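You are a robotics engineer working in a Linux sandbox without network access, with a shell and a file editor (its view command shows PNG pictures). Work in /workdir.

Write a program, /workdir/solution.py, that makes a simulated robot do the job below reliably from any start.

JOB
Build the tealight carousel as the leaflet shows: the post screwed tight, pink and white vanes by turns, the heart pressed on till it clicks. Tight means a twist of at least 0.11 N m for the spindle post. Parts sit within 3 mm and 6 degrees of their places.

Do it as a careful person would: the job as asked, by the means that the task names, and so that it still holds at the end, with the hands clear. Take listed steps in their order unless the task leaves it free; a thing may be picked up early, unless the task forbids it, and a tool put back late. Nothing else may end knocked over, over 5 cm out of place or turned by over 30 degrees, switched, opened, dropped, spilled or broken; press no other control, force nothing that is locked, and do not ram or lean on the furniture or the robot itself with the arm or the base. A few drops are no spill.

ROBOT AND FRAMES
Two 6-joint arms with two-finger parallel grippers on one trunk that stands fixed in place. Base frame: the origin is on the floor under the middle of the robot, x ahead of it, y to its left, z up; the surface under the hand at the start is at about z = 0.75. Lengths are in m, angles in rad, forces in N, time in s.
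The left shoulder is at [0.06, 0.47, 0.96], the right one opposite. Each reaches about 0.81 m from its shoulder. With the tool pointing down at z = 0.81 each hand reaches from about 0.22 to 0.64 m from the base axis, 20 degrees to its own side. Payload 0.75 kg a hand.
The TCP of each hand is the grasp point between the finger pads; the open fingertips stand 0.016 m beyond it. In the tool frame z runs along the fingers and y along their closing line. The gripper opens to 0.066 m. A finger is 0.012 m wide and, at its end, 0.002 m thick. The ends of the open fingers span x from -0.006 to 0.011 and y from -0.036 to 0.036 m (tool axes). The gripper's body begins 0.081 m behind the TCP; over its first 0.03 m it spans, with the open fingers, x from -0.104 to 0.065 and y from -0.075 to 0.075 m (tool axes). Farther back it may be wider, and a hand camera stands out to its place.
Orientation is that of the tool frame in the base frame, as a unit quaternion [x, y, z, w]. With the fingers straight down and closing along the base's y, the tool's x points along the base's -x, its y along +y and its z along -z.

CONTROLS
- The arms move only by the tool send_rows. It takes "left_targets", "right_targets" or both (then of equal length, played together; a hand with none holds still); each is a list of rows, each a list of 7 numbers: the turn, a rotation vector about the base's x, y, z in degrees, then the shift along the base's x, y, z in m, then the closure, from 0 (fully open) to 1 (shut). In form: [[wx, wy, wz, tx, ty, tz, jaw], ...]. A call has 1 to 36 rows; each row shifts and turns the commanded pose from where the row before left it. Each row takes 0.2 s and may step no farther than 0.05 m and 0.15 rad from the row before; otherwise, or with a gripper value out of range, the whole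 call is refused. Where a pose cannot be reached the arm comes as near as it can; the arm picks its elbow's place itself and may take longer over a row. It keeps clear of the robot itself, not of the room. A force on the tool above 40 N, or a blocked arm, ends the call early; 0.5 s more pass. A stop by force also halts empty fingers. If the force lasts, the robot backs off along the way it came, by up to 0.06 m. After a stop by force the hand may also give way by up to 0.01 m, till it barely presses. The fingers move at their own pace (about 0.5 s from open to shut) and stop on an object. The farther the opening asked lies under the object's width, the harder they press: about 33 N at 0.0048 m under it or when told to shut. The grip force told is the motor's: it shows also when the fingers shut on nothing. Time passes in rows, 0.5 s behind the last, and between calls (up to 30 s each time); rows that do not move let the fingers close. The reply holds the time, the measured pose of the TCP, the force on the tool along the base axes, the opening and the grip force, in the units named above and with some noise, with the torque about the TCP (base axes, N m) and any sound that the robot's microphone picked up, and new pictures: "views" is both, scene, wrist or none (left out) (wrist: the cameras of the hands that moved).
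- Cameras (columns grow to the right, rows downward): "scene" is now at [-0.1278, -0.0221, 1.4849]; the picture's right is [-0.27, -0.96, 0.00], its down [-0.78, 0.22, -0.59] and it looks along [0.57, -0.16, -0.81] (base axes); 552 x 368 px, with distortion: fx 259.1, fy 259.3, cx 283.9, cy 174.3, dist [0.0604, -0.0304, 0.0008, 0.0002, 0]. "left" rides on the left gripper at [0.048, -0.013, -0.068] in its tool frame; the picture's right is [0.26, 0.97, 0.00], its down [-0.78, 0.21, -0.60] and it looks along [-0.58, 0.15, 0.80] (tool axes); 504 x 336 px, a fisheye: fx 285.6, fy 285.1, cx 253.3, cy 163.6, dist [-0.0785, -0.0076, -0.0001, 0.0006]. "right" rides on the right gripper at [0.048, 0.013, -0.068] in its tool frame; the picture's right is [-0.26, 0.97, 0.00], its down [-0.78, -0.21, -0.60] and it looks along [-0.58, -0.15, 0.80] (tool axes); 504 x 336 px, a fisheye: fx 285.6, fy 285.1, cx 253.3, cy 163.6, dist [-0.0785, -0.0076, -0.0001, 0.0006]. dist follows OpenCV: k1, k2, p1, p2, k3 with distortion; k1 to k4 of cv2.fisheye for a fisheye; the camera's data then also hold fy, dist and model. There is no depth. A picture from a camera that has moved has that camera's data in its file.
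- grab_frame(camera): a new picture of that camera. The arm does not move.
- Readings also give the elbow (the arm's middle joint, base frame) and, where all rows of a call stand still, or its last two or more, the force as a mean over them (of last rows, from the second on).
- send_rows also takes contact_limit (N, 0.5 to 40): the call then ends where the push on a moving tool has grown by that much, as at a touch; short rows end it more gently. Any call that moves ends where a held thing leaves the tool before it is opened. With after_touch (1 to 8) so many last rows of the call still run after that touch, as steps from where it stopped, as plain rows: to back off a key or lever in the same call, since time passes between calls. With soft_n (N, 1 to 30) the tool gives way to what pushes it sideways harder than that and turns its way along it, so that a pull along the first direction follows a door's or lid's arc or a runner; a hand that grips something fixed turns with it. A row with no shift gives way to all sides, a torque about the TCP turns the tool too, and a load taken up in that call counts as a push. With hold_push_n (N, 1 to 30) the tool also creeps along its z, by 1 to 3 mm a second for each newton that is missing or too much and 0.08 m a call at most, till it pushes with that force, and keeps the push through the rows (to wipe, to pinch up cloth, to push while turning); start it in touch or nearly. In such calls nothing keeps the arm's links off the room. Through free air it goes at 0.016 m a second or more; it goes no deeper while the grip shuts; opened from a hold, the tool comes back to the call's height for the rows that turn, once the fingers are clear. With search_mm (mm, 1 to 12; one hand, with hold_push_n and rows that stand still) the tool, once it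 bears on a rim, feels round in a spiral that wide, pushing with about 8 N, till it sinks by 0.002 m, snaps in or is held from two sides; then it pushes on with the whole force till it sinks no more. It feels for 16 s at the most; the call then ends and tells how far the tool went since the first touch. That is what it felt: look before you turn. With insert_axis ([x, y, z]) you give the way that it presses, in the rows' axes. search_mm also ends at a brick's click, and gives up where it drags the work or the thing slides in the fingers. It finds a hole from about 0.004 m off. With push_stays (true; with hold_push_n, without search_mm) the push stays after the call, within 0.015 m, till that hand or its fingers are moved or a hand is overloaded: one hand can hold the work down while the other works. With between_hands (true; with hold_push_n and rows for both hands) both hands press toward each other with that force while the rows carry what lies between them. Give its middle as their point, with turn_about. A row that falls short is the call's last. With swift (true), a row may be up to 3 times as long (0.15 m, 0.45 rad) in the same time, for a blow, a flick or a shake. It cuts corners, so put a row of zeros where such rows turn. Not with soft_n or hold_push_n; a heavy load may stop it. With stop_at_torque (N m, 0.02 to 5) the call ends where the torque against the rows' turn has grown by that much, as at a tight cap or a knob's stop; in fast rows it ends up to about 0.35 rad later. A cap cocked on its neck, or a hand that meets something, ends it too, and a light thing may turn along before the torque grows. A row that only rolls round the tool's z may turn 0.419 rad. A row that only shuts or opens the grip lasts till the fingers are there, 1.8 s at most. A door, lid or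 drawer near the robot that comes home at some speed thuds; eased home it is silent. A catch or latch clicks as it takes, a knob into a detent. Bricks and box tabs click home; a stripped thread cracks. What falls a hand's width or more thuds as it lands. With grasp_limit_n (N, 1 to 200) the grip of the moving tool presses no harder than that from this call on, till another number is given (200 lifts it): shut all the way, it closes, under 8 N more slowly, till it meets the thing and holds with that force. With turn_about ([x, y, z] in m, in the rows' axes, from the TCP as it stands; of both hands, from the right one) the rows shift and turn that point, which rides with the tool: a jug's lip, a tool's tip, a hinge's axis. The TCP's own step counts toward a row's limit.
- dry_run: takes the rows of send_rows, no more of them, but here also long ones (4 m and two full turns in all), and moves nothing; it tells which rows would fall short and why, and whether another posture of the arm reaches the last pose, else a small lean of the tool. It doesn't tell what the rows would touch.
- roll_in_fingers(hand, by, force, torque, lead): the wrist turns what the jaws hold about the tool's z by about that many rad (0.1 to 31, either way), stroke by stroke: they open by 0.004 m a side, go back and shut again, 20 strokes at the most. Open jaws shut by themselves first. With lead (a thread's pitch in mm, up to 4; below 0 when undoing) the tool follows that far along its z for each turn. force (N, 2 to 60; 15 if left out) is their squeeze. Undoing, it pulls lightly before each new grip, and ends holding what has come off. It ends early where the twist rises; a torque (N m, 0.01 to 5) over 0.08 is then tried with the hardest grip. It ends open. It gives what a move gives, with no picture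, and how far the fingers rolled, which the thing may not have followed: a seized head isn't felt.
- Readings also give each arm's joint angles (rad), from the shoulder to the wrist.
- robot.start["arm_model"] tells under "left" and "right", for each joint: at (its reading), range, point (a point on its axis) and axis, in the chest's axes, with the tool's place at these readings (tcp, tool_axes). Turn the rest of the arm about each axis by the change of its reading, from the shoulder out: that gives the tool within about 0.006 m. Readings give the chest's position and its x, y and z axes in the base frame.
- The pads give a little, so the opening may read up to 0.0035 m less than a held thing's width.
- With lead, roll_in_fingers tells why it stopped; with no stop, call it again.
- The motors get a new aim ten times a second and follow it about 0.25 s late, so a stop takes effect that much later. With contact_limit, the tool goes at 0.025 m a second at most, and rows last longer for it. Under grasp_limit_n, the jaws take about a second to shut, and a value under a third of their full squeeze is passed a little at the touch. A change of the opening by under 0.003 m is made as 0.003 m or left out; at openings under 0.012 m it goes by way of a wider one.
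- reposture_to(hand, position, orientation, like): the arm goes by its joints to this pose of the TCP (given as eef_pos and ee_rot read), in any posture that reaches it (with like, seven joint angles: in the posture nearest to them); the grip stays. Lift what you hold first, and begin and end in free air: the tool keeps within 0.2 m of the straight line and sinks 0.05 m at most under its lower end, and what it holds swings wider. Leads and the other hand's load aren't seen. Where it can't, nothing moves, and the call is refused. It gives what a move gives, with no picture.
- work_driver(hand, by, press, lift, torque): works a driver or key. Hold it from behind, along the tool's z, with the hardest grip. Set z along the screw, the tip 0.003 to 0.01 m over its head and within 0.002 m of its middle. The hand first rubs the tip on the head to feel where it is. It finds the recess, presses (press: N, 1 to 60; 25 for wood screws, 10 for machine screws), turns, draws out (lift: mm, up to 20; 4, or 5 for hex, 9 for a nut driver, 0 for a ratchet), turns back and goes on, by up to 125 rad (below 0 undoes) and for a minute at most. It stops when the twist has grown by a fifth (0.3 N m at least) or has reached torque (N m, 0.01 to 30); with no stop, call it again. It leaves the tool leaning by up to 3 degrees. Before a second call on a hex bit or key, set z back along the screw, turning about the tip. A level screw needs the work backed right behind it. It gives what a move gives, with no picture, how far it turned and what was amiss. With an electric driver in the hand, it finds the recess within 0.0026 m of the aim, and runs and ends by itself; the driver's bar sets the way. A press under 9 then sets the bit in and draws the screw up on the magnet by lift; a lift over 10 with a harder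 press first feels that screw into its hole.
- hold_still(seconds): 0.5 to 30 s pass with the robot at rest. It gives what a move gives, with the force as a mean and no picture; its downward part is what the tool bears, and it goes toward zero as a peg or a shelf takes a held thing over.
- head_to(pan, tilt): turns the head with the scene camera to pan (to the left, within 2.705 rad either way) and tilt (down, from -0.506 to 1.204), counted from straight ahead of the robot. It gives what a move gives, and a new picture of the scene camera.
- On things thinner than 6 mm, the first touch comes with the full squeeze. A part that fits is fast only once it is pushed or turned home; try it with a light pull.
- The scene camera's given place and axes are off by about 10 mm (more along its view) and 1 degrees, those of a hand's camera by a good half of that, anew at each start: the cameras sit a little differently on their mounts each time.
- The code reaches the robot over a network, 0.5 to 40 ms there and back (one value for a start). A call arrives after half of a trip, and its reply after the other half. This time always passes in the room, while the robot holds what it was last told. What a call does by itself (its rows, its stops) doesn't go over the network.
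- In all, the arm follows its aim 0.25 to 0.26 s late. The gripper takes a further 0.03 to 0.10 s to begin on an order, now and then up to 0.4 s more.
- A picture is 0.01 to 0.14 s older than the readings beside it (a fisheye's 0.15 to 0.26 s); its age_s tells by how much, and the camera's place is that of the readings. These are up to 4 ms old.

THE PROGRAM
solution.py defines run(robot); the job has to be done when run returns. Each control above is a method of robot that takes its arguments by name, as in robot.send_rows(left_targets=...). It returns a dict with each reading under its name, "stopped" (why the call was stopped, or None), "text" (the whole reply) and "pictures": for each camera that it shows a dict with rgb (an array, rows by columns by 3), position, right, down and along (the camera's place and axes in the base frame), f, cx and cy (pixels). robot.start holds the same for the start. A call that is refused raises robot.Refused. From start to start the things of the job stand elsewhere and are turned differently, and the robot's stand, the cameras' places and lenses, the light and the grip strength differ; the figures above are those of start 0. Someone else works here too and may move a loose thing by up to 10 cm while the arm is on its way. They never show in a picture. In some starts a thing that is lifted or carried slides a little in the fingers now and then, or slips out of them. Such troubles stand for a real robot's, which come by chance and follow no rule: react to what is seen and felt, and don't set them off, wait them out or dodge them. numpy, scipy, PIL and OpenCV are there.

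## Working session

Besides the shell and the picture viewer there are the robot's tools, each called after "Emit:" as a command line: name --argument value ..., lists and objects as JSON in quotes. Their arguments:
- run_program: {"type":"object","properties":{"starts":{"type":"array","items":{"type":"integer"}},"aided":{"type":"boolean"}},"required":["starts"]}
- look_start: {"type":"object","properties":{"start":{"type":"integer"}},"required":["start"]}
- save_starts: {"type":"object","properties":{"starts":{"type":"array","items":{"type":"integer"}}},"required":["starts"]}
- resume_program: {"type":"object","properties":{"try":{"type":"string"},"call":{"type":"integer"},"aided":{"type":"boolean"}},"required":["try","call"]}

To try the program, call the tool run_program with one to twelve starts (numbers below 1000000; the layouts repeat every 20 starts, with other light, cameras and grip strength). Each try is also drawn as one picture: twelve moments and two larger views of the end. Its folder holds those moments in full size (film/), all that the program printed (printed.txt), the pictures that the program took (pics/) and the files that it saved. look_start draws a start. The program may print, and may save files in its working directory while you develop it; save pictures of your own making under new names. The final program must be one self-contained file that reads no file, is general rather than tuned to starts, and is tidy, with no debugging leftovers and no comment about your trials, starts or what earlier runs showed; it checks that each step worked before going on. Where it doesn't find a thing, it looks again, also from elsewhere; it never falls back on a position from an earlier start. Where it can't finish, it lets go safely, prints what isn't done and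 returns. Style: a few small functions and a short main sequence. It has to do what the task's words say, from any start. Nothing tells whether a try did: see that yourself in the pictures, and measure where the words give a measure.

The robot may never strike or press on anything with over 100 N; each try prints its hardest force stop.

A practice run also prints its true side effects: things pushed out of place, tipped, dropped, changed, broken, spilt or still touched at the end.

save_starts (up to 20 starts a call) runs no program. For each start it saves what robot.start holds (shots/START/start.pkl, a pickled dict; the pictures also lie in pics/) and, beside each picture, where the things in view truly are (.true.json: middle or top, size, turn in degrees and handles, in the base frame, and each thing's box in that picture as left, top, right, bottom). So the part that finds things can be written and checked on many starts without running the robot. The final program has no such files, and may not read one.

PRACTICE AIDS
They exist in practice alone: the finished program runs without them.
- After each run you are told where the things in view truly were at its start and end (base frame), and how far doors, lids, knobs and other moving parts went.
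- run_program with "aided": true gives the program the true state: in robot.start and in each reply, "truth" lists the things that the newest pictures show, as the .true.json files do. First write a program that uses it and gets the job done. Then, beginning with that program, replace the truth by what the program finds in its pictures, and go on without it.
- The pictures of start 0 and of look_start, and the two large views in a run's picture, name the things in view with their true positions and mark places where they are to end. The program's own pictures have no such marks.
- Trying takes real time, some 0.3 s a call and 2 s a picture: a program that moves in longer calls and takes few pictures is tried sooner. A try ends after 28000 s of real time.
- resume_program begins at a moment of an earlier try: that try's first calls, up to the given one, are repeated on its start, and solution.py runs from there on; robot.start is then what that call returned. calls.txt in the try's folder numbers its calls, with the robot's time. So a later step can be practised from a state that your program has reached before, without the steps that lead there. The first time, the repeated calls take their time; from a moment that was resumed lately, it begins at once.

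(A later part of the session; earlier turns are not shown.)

```bash
cd /workdir; ls runs/047_start121 | head -20; sed -n 520,535p runs/047_start121/calls.txt | cut -c1-400; echo; sed -n 918,950p runs/047_start114/calls.txt | cut -c1-300; cat runs/047_start121/printed.txt | head -30; cat runs/047_start114/printed.txt | head -40
```

```text
calls.txt
film
film.png
pics
printed.txt
solution.py
520 1117.4 s send_rows
521 1118.1 s send_rows
522 1119.3 s send_rows
523 1121.6 s send_rows
524 1123.0 s send_rows
525 1124.3 s send_rows
526 1125.8 s send_rows
527 1127.2 s send_rows
528 1127.9 s send_rows
529 1128.6 s reposture_to
530 1129.3 s send_rows
531 1131.9 s send_rows
532 1136.6 s send_rows
533 1137.5 s send_rows
534 1140.9 s send_rows
535 1141.6 s send_rows

918 1931.6 s send_rows
919 1937.8 s send_rows
920 1938.5 s send_rows
921 1940.4 s send_rows
922 1948.3 s send_rows
923 1950.2 s send_rows
924 1952.7 s send_rows
925 1953.8 s send_rows
926 1954.7 s reposture_to
927 1955.8 s send_rows
928 1958.2 s send_rows
929 1959.0 s reposture_to
930 1959.8 s send_rows
931 1962.2 s send_rows
932 1962.9 s send_rows
933 1964.1 s send_rows
934 1965.0 s reposture_to
935 1965.7 s send_rows
936 1968.0 s send_rows
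937 1968.8 s send_rows
938 1970.6 s send_rows
939 1971.5 s reposture_to
940 1972.2 s send_rows
941 1973.5 s send_rows
942 1974.4 s reposture_to
943 1975.1 s send_rows
944 1976.3 s send_rows
945 1977.1 s reposture_to
946 1977.9 s send_rows
947 1980.4 s send_rows
948 1981.1 s send_rows
949 1984.0 s send_rows
950 1984.7 s send_rows
Trouble with a pink vane in the hub: the right arm was stopped in row 1 (right hand): the force on the tool passed its limit at 40 N (the readings are from after the stop); the commanded pose is now the measured one
The carousel is built.
Trouble with a white vane in the hub: the left arm was stopped in row 3 (left hand): the force on the tool passed its limit at 40 N (the readings are from after the stop); the commanded pose is now the measured one
Trouble with a white vane in the hub: the left arm was stopped in row 9 (left hand): the force on the tool passed its limit at 40 N (the readings are from after the stop); the commanded pose is now the measured one
Trouble with a white vane in the hub: the left arm was stopped in row 3 (left hand): the force on the tool passed its limit at 40 N (the readings are from after the stop); the commanded pose is now the measured one
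Trouble with a white vane in the hub: the left arm was stopped in row 5 (left hand): the force on the tool passed its limit at 40 N (the readings are from after the stop); the commanded pose is now the measured one
Trouble with a white vane in the hub: the left arm was stopped in row 4 (left hand): the force on the tool passed its limit at 40 N (the readings are from after the stop); the commanded pose is now the measured one
Trouble with a white vane in the hub: the left arm was stopped in row 3 (left hand): the force on the tool passed its limit at 40 N (the readings are from after the stop); the commanded pose is now the measured one
The carousel is built.
```

```bash
cd /workdir; cat src/d_arm.py src/g_plan.py
```

```text
# ---------------------------------------------------------------- the arms

SHOULDERS = {"left": np.array([0.06, 0.47, 0.96]), "right": np.array([0.06, -0.47, 0.96])}
UPPER_ARM, FOREARM, HAND = 0.30594, 0.3, 0.1997
SOFTNESS = np.array([0.24, 0.24, 0.24, 1.05, 0.82, 1.05])  # degrees for each N m
PLAY = np.array([0.32, 0.8, 0.6, 0.28, 0.16, 0.36])  # degrees to either side
WANDER = np.array([0.1, 0.22, 0.36, 0.19, 0.25, 0.19])  # degrees by which the motors' aims stray anew in every long move
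ZEROS = np.array([0, 11.24, -11.15, 0, 0, 0])  # degrees at which the joints stand when they read zero
OPEN = 0.066
TIP = np.array([3.4, 0.0, 14.9]) * MM


def aim(azimuth, tilt, roll=0.0):
    """A tool that points down, swung by tilt towards azimuth."""
    return turn("z", azimuth) @ turn("y", 180 - tilt) @ turn("z", roll)


def forward(side, q):
    return (pose(SHOULDERS[side]) @ turn("z", q[0]) @ turn("y", q[1]) @ shift(z=UPPER_ARM) @ turn("y", q[2]) @ shift(z=FOREARM)
            @ turn("z", q[3]) @ turn("y", q[4]) @ turn("z", q[5]) @ shift(z=HAND))


def joints(side, tool):
    """The joint angles for a tool pose, or for each of many."""
    x, y, z = np.moveaxis(tool[..., :3, 3] - HAND * tool[..., :3, 2] - SHOULDERS[side], -1, 0)
    elbow = np.arccos(np.clip((x * x + y * y + z * z - UPPER_ARM ** 2 - FOREARM ** 2) / (2 * UPPER_ARM * FOREARM), -1, 1))
    waist = np.arctan2(y, x)
    lean = np.arctan2(np.hypot(x, y), z) - np.arctan2(FOREARM * np.sin(elbow), UPPER_ARM + FOREARM * np.cos(elbow))
    cw, sw, cp, sp = (f(a)[..., None] for a in (waist, lean + elbow) for f in (np.cos, np.sin))
    forth, left, up = np.moveaxis(tool[..., :3, :3], -2, 0)
    ahead, aside = cw * forth + sw * left, cw * left - sw * forth
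    across, along = cp * ahead - sp * up, sp * ahead + cp * up
    twist, roll = np.arctan2(aside[..., 2], across[..., 2]), np.arctan2(along[..., 1], -along[..., 0])
    return np.degrees(np.stack([waist, lean, elbow, twist, np.arccos(np.clip(along[..., 2], -1, 1)), roll], -1))


def weight_on(q):
    """Roughly the torque (N m) with which the arm's own weight turns each joint."""
    s = np.sin(np.radians([q[1], q[1] + q[2], q[3], q[4]]))
    c = np.cos(np.radians([q[1], q[1] + q[2], q[3], q[4]]))
    elbow = 2.47 * s[1] + 0.53 * (s[1] * c[3] + c[1] * c[2] * s[3])
    return np.array([0, 4.07 * s[0] + elbow, elbow, -0.53 * s[1] * s[2] * s[3], 0.53 * (s[1] * c[2] * c[3] + c[1] * s[3]), 0])


class Calibration:
    """Where a tool and its camera truly are on the board, given the readings. Learned from every picture.

    The state holds the errors of the shoulder's place, the joints' zeros and their sag, of the camera's mount,
    and what is left over in the present posture.
    """

    LEFT_OVER = np.diag(spread(0.3, 0.06))

    def __init__(self, side, base, mount):
        self.side, self.root, self.mount = side, base @ pose(SHOULDERS[side]), mount
        self.state, self.pictures, self.gains = np.zeros(30), 0, None
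        self.doubt = np.diag(np.r_[np.diag(spread((20, 20, 4), (0.4, 0.4, 2))), np.square([0.1, 1.5, 1.5, 3, 3, 4]),
                                   np.square([0.01, 0.15, 0.22, 0.75, 0.75, 0.01]), np.diag(spread(7, 0.9)), self.LEFT_OVER])

    def tool(self, q, state=None):
        x = self.state if state is None else state
        arm = pose(-SHOULDERS[self.side]) @ forward(self.side, q + x[6:12] + x[12:18] * weight_on(q))
        return nudged(nudged(self.root, x[:6]) @ arm, x[24:])

    def lens(self, state=None):
        return nudged(self.mount, (self.state if state is None else state)[18:24])

    def rough_joints(self, tools):
        to_base = pose(SHOULDERS[self.side]) @ inverse(nudged(self.root, self.state[:6]))
        return joints(self.side, to_base @ tools) - self.state[6:12]

    def joints(self, tool):
        q = self.rough_joints(nudged(tool, -self.state[24:]))
        return q - self.state[12:18] * weight_on(q - self.state[12:18] * weight_on(q))

    def forget(self, degrees):
        kept = np.r_[np.ones(24), np.full(6, np.exp(-degrees / 40))]
        self.state, self.doubt = self.state * kept, self.doubt * np.outer(kept, kept)
        self.doubt[24:, 24:] += np.diag(self.LEFT_OVER) * (1 - kept[-1] ** 2)

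    def loosen(self):
        """Allows for the board having been pushed a little."""
        self.doubt[:6, :6] += spread((3, 3, 0), (0, 0, 0.5))
        self.pictures = min(self.pictures, 2)

    def expected(self, camera):
        """How the state moves what a camera at camera(state) sees, and the covariance of that."""
        at = camera(self.state)
        slopes = np.array([difference(at @ inverse(camera(self.state + 1e-5 * axis)), np.eye(4)) for axis in np.eye(30)]).T / 1e-5
        return slopes, slopes @ self.doubt @ slopes.T

    def learn(self, view, shape, camera, reaches, at=np.eye(4)):
        """Corrects the state by a known shape; camera(state) is the camera's pose in that shape's frame."""
        view.pose = camera(self.state)
        slopes, expected = self.expected(camera)
        found = fit([view], shape, at, expected, reaches)
        if found.support > 0.3 and found.count > 40:
            gain = self.doubt @ slopes.T @ np.linalg.inv(expected)
            self.state = self.state + gain @ difference(found.pose, np.eye(4))
            self.doubt = self.doubt - gain @ (expected - found.doubt) @ gain.T
        view.pose = camera(self.state)
        return found


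def sag(q):
    """How far (degrees) the arm's weight pulls each joint off its command."""
    return weight_on(q) * SOFTNESS


def best_shift(cost):
    """The shift of up to about 2 cm with the least cost, found on ever finer grids."""
    best = np.zeros(3)
    for size in (2.5 * MM, 0.8 * MM, 0.2 * MM, 0.05 * MM):
        trials = best + size * np.mgrid[-6:7, -6:7, -6:7].reshape(3, -1).T
        best = trials[np.argmin(cost(trials))]
    return best


class Arm:
    """One arm. A joint follows its command only once that has crossed the joint's play, so each move leads by that much."""

    def __init__(self, robot, side, base):
        self.robot, self.side, self.jaw, self.clicked, self.mishaps = robot, side, 0.0, False, []
        self.read(robot.start)
        self.command = forward(side, self.q - sag(self.q))
        self.widths, self.stray = PLAY, np.zeros(6)
        self.unsure = np.array([np.diag([0.5, 0.2 * width, 0]) ** 2 for width in PLAY])
        self.calibration = Calibration(side, base, inverse(self.reading) @ camera_of(robot.start["pictures"][side]))
        self.shoulder = self.calibration.root[:3, 3]

    def read(self, reply):
        self.reply, self.gap = reply, reply[self.side + "_finger_gap"]
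        mirror = 1 if self.side == "right" else -1
        counts = np.degrees(np.delete(reply[self.side + "_joint angles"], 2)) * [mirror, 1, 1, mirror, 1, mirror] + ZEROS
        self.reading = pose(reply[self.side + "_eef_pos"], forward(self.side, counts)[:3, :3])
        self.q = joints(self.side, self.reading)
        self.clicked |= "snap" in str(reply.get("heard"))

    @property
    def pose(self):
        return self.calibration.tool(self.q)

    @property
    def eye(self):
        return (self.pose @ self.calibration.lens())[:3, 3]

    @property
    def shape(self):
        return hand_shape(round(self.gap / MM))

    def limbs(self, tool, gap):
        """The hand and the forearm at a tool pose."""
        q = self.calibration.rough_joints(tool) + self.calibration.state[6:12]
        shoulder = nudged(self.calibration.root, self.calibration.state[:6])
        elbow = shoulder @ turn("z", q[0]) @ turn("y", q[1]) @ shift(z=UPPER_ARM) @ turn("y", q[2])
        return [(hand_shape(round(gap / MM)), tool), (FOREARM_SHAPE, elbow)]

    def play(self, q):
        return self.widths * [1, 0.2 + weight_on(q)[1] / 6, 1, 1, 1, 1]

    def send(self, commands, **options):
        """Plays commanded poses as rows. Returns whether the robot took them as they were."""
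        start, rows, plain = self.q, [], True
        for command in commands:
            step = difference(command, self.command)
            count = int(max(np.linalg.norm(step[:3]) / 0.048, np.linalg.norm(step[3:]) / 0.145)) + 1
            rows += [[*np.degrees(step[3:] / count).round(6).tolist(), *(step[:3] / count).tolist(), self.jaw]] * count
            self.command = command
        while rows and plain:
            self.read(self.robot.send_rows(**{self.side + "_targets": rows[:36]}, **options))
            stopped, rows = self.reply["stopped"], rows[36:]
            plain = not (stopped or "hold_push_n" in options or any("out of reach" in key for key in self.reply))
        moved = np.linalg.norm(self.q - start)
        self.unsure[:, 0, 0] += min(moved, 60) / 1200
        self.calibration.forget(moved)
        if not plain:
            self.relax()
        if stopped and "hold_push_n" not in options:
            raise Trouble("the %s arm was %s" % (self.side, stopped))
        return plain

    def relax(self):
        """Sets the command anew, such that the arm rests where it is."""
        self.command, self.stray = forward(self.side, self.q - sag(self.q)), np.zeros(6)
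        q0 = self.q  # dev
        self.read(self.robot.reposture_to(hand=self.side, position=self.command[:3, 3].tolist(),
                                          like=list(self.reply[self.side + "_joint angles"]),
                                          orientation=Rotation.from_matrix(self.command[:3, :3]).as_quat().tolist()))
        self.unsure[:, 0, 0] += 0.1
        note("    relax", self.q - q0, difference(forward(self.side, self.q), forward(self.side, q0))[:3] * 1000, np.array(self.reply[self.side + "_ft_force"]))  # dev

    def correct(self, ways, misses):
        """Joints that were pushed show where the command truly stands, how wide their play is and how their aim has strayed."""
        slopes = np.c_[np.abs(ways), -ways, np.abs(ways)]
        spreads = np.einsum("jab,jb->ja", self.unsure, slopes)
        gains = spreads / ((slopes * spreads).sum(1) + 0.05 ** 2)[:, None]
        self.unsure -= gains[:, :, None] * spreads[:, None]
        self.command = forward(self.side, joints(self.side, self.command) + (gains[:, 0] + gains[:, 2]) * misses)
        self.widths, self.stray = np.clip(self.widths + gains[:, 1] * misses, 0.1, 1.25 * PLAY), self.stray + gains[:, 2] * misses

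    def swing(self, path, free=True, rest=True):
        """Runs through joint angles and rests in the middle of the play. Only a free move teaches the arm its play."""
        self.command, self.stray = forward(self.side, joints(self.side, self.command) - self.stray), np.zeros(6)
        self.unsure[:, 2], self.unsure[:, :, 2], self.unsure[:, 2, 2] = 0, 0, WANDER ** 2
        last, commands = self.q, []
        for goal in path:
            stride = difference(forward(self.side, goal), forward(self.side, last))
            count = int(max(np.linalg.norm(stride[:3]) / 0.035, np.linalg.norm(stride[3:]) / 0.12,
                            np.abs(goal - last).max() / 12)) + 1
            ways = np.sign(goal - last) * (np.abs(goal - last) > 0.12)
            commands += [q - sag(q) + ways * self.play(q) for q in np.linspace(last, goal, count + 1)[1:]]
            last = goal
        commands += ([commands[-1]] * 2 + [last - sag(last)]) * rest
        if self.send([forward(self.side, q) for q in commands]) and free:
            self.correct(ways, self.q - last)

    def line(self, goal, free=True, pace=0.008):
        """Takes the tool along a straight line."""
        start = self.pose
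        step = difference(goal, start)
        count = int(max(np.linalg.norm(step[:3]) / pace, np.linalg.norm(step[3:]) / 0.06)) + 1
        self.swing([self.calibration.joints(nudged(start, step * k / count)) for k in range(1, count + 1)], free)

    def slide(self, offset, point=TIP, free=True, pace=0.003):
        """Shifts a point of the tool by a few mm. The command does not turn, which keeps the motors' aim steadier."""
        q, command, commands, play = self.q, self.command, [], self.play(self.q)
        start = place(self.calibration.tool(q), point)
        count = int(np.linalg.norm(offset) / pace) + 1
        for k in range(1, count + 1):
            here = place(self.calibration.tool(q), point)
            lever = self.lever(q, point)
            slack = joints(self.side, command) + sag(q) - q
            rates = np.array([joints(self.side, pose(MM * axis) @ command) + sag(q) - q - slack for axis in np.eye(3)]) / MM

            def moves(shifts):
                pull = slack + shifts @ rates
                return pull - np.clip(pull, -play, play)

            def tension(shifts):
                return (((slack + shifts @ rates) / play) ** 4).sum(-1)

            wanted = start + np.multiply(offset, k / count) - here
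            step = best_shift(lambda s: ((moves(s) @ lever - wanted) ** 2).sum(-1) / MM ** 2 + 0.02 * (moves(s) ** 2).sum(-1)
                              + 1e-4 * tension(s))
            command, moved = pose(step) @ command, moves(step)
            q, slack = q + moved, slack + step @ rates - moved
            commands.append(command)
        ways, before = np.sign(moved) * (np.abs(moved) > 0.005), self.q
        self.unsure[:, 2, 2] += (0.4 * WANDER) ** 2
        if self.send(commands + [command] * 2 + [pose(best_shift(tension)) @ command]) and free:
            self.correct(np.where(np.abs(self.q - q) > 0.12, np.sign(self.q - before), ways), self.q - q)

    def trim(self, goal, point, within, tries=6):
        """Brings a point of the tool to within so many mm (level, upright) of where the goal pose has it."""
        for _ in range(tries):
            miss = place(goal, point) - place(self.pose, point)
            note("      trim", miss * 1000, np.array(self.reply[self.side + "_ft_force"]))  # dev
            if np.hypot(*miss[:2]) < within[0] * MM and abs(miss[2]) < within[1] * MM:
                return True
            self.slide(miss, point) if np.linalg.norm(miss) < 5 * MM else self.line(goal)
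        return False

    def lever(self, q, point):
        """How far each joint moves a point of the tool for each degree."""
        here = place(self.calibration.tool(q), point)
        return np.array([place(self.calibration.tool(q + axis / 100), point) - here for axis in np.eye(6)]) * 100

    def press(self, q, point, newtons):
        """Presses straight down with a point of the tool, by leading each joint as far as its share of the load bends it."""
        torques = np.degrees(self.lever(q, point) @ -UP) * newtons
        self.send([forward(self.side, q - sag(q) + SOFTNESS * torques + np.tanh(3 * torques) * self.play(q))] * 3)

    def feel(self, point):
        """Bears down on a rim and feels round for the hole."""
        self.press(self.q, point, 2)
        self.send([self.command] * 3, hold_push_n=3, insert_axis=[0, 0, -1], search_mm=3)
        note("    feel", said(self)[:2], np.array(self.reply[self.side + "_ft_force"]))  # dev

    def grip(self, gap, force=200):
        self.jaw = float(np.clip(1 - gap / OPEN, 0, 1))
        for _ in range(3):
            self.send([self.command], grasp_limit_n=force)
            if gap or self.reply[self.side + "_gripper_force"] > 0.6 * min(force, 20):
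                break


# ---------------------------------------------------------------- choosing grasps

Carry = namedtuple("Carry", "arm grasp gap roll to final")
VANE_NAMES = ("pink vane", "white vane")
LAST_PARTS = (*VANE_NAMES, "heart")
LIFTS = [shift(z=height) for height in (0.017, 0.034, 0.05)]


def rolled(degrees):
    """A vane turns like this about its bar when fingers shut on it askew, or let it go short of its rest."""
    return shift(z=6.3 * MM) @ turn("x", degrees) @ shift(z=-6.3 * MM)


def on_plinth(cell, part):
    return np.linalg.norm((part.middle - cell.plinth.middle)[:2]) < 84 * MM and part.middle[2] > 18 * MM


def resting_places(cell, part):
    """Poses on free spots of the board in which the part could be put down for a new grasp."""
    shape = part.shape
    things = np.concatenate([BOARD.points[BOARD.points[:, 2] > MM]]
                            + [place(p.pose, p.shape.points) for p in cell.parts if p is not part])
    fallen = all(angle(part.pose[2, :3], rest[2, :3]) > 40 for rest in part.kind.rests)
    poses = [grounded(shape, at @ pose(-shape.middle)) for at in around(part.kind.rests + part.kind.falls * fallen, 20)]
    room = shape.radius / (2 if shape is POST and not fallen else 1) + 6 * MM
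    spots = [spot for spot in itertools.product(np.arange(-0.13, 0.111, 0.04), np.arange(-0.32, 0.321, 0.04))
             if np.linalg.norm(spot - cell.plinth.pose[:2, 3]) > 0.15
             and np.linalg.norm(things[:, :2] - spot, axis=1).min() > room]
    return [shift(*spot) @ at for spot in spots for at in poses]


def hold_costs(poses, arm, grasp, gap, floor):
    """How awkward the grasp is with the part in each of the poses. Postures like those of earlier mishaps cost more."""
    tools, costs = poses @ grasp.tool, np.full(len(poses), np.inf)
    fair = np.flatnonzero(tools[:, 2, 2] < -0.45)
    fair = fair[(tools[fair, 2, :3] @ hand_shape(round(gap / MM)).corners.T).min(1) + tools[fair, 2, 3] > floor[fair]]
    q = arm.calibration.rough_joints(tools[fair])
    costs[fair] = strain(q) + sum(3 * np.exp(-((q - mishap) ** 2).sum(-1) / 1500) for mishap in arm.mishaps)
    return costs


def graspable(cell, ignoring, at, arm, grasp, gap, margin, rotor):
    """Whether the hand can come in and lift a part lying at a pose; if asked, also past the finished rotor."""
    tools = [at @ grasp.tool @ shift(z=-back) for back in (0, 0.012, 0.03, 0.05)] + [lift @ at @ grasp.tool for lift in LIFTS]
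    limbs = (limb for tool in tools for limb in arm.limbs(tool, gap))
    return all(cell.room_for(*limb, 2 * margin, ignoring) >= margin
               and not (rotor and clearance(*limb, CAROUSEL, cell.plinth.pose, 2 * margin) < margin) for limb in limbs)


def covered(cell, part):
    """Whether the part would take a loose neighbour along if it were lifted."""
    above = [other for other in cell.loose(*LAST_PARTS) if other is not part and other.middle[2] > part.middle[2] + 3 * MM]
    return any(clearance(part.shape, lift @ part.pose, other.shape, other.pose, 0) < -MM for other in above for lift in LIFTS)


def plan(cell, part, goals, fitting=True):
    """The first carry on the easiest way to one of the goals, where need be by putting the part down and grasping it anew."""
    if covered(cell, part):
        return None
    rotor = fitting and part.kind.name in LAST_PARTS and not on_plinth(cell, part)
    holds = list(itertools.product(cell.arms.values(), part.kind.grasps))
    rolls, places, built = part.kind.rolls, resting_places(cell, part), [cell.plinth, *cell.fitted(*KINDS)]
    for stops, spare, margin in (([], 11 * MM, 4 * MM), (places, 11 * MM, 4 * MM), (places, 7 * MM, MM)):
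        poses = np.array([part.pose, *goals, *stops])
        final = np.isin(np.arange(len(poses)), np.arange(len(goals)) + 1)
        gaps = [min(grasp.width + spare, OPEN) for _, grasp in holds]
        floor = np.where(np.arange(len(poses)), margin - 1.8 * MM, -9 * MM)
        costs = np.dstack([np.transpose([hold_costs(poses @ rolled(roll), *hold, gap, floor) for hold, gap in zip(holds, gaps)])
                           + (roll / 14) ** 2 for roll in rolls])
        costs[final] *= 1 + fitting
        costs[final | (poses[:, 2, 2] > 0.97), :, 1:] = np.inf
        costs[:, [abs(grasp.tool[0, 1]) > 0.9 for _, grasp in holds], 1:] = np.inf
        costs[np.ix_(final, [fitting and not grasp.fits for _, grasp in holds])] = np.inf
        best, checked = costs.min(2), set()
        while route := [(p, h, costs[p, h].argmin()) for p, h in easiest(best, final)]:
            for p, h, r in route:
                if (p, h, r) not in checked and not (final[p] and rotor):
                    checked.add((p, h, r))
                    ignoring = [part, *built] if final[p] and fitting else [part]
                    if not graspable(cell, ignoring, poses[p] @ rolled(rolls[r]), *holds[h], gaps[h], margin, rotor):
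                        costs[p, h, r] = np.inf
                        best[p, h] = costs[p, h].min()
                        break
            else:
                (_, h, first), (p, _, second) = route[:2]
                return Carry(*holds[h], gaps[h], rolled(rolls[first]), poses[p] @ rolled(rolls[second]), final[p])
    return None


def easiest(costs, final, carries=4):
    """The cheapest chain of (pose, hold) pairs that leads from the first pose to a final one."""
    ahead = [np.where(final, 0.0, np.inf)]
    for _ in range(carries):
        ahead.append(np.minimum(ahead[0], (costs + (costs + ahead[-1][:, None]).min(0)).min(1) + 4))
    p, route = 0, []
    while np.isfinite(ahead.pop()[p]) and not final[p]:
        totals = costs[p] + costs + ahead[-1][:, None]
        to, h = np.unravel_index(np.argmin(totals), totals.shape)
        route += [(p, h), (to, h)]
        p = to
    return route
```

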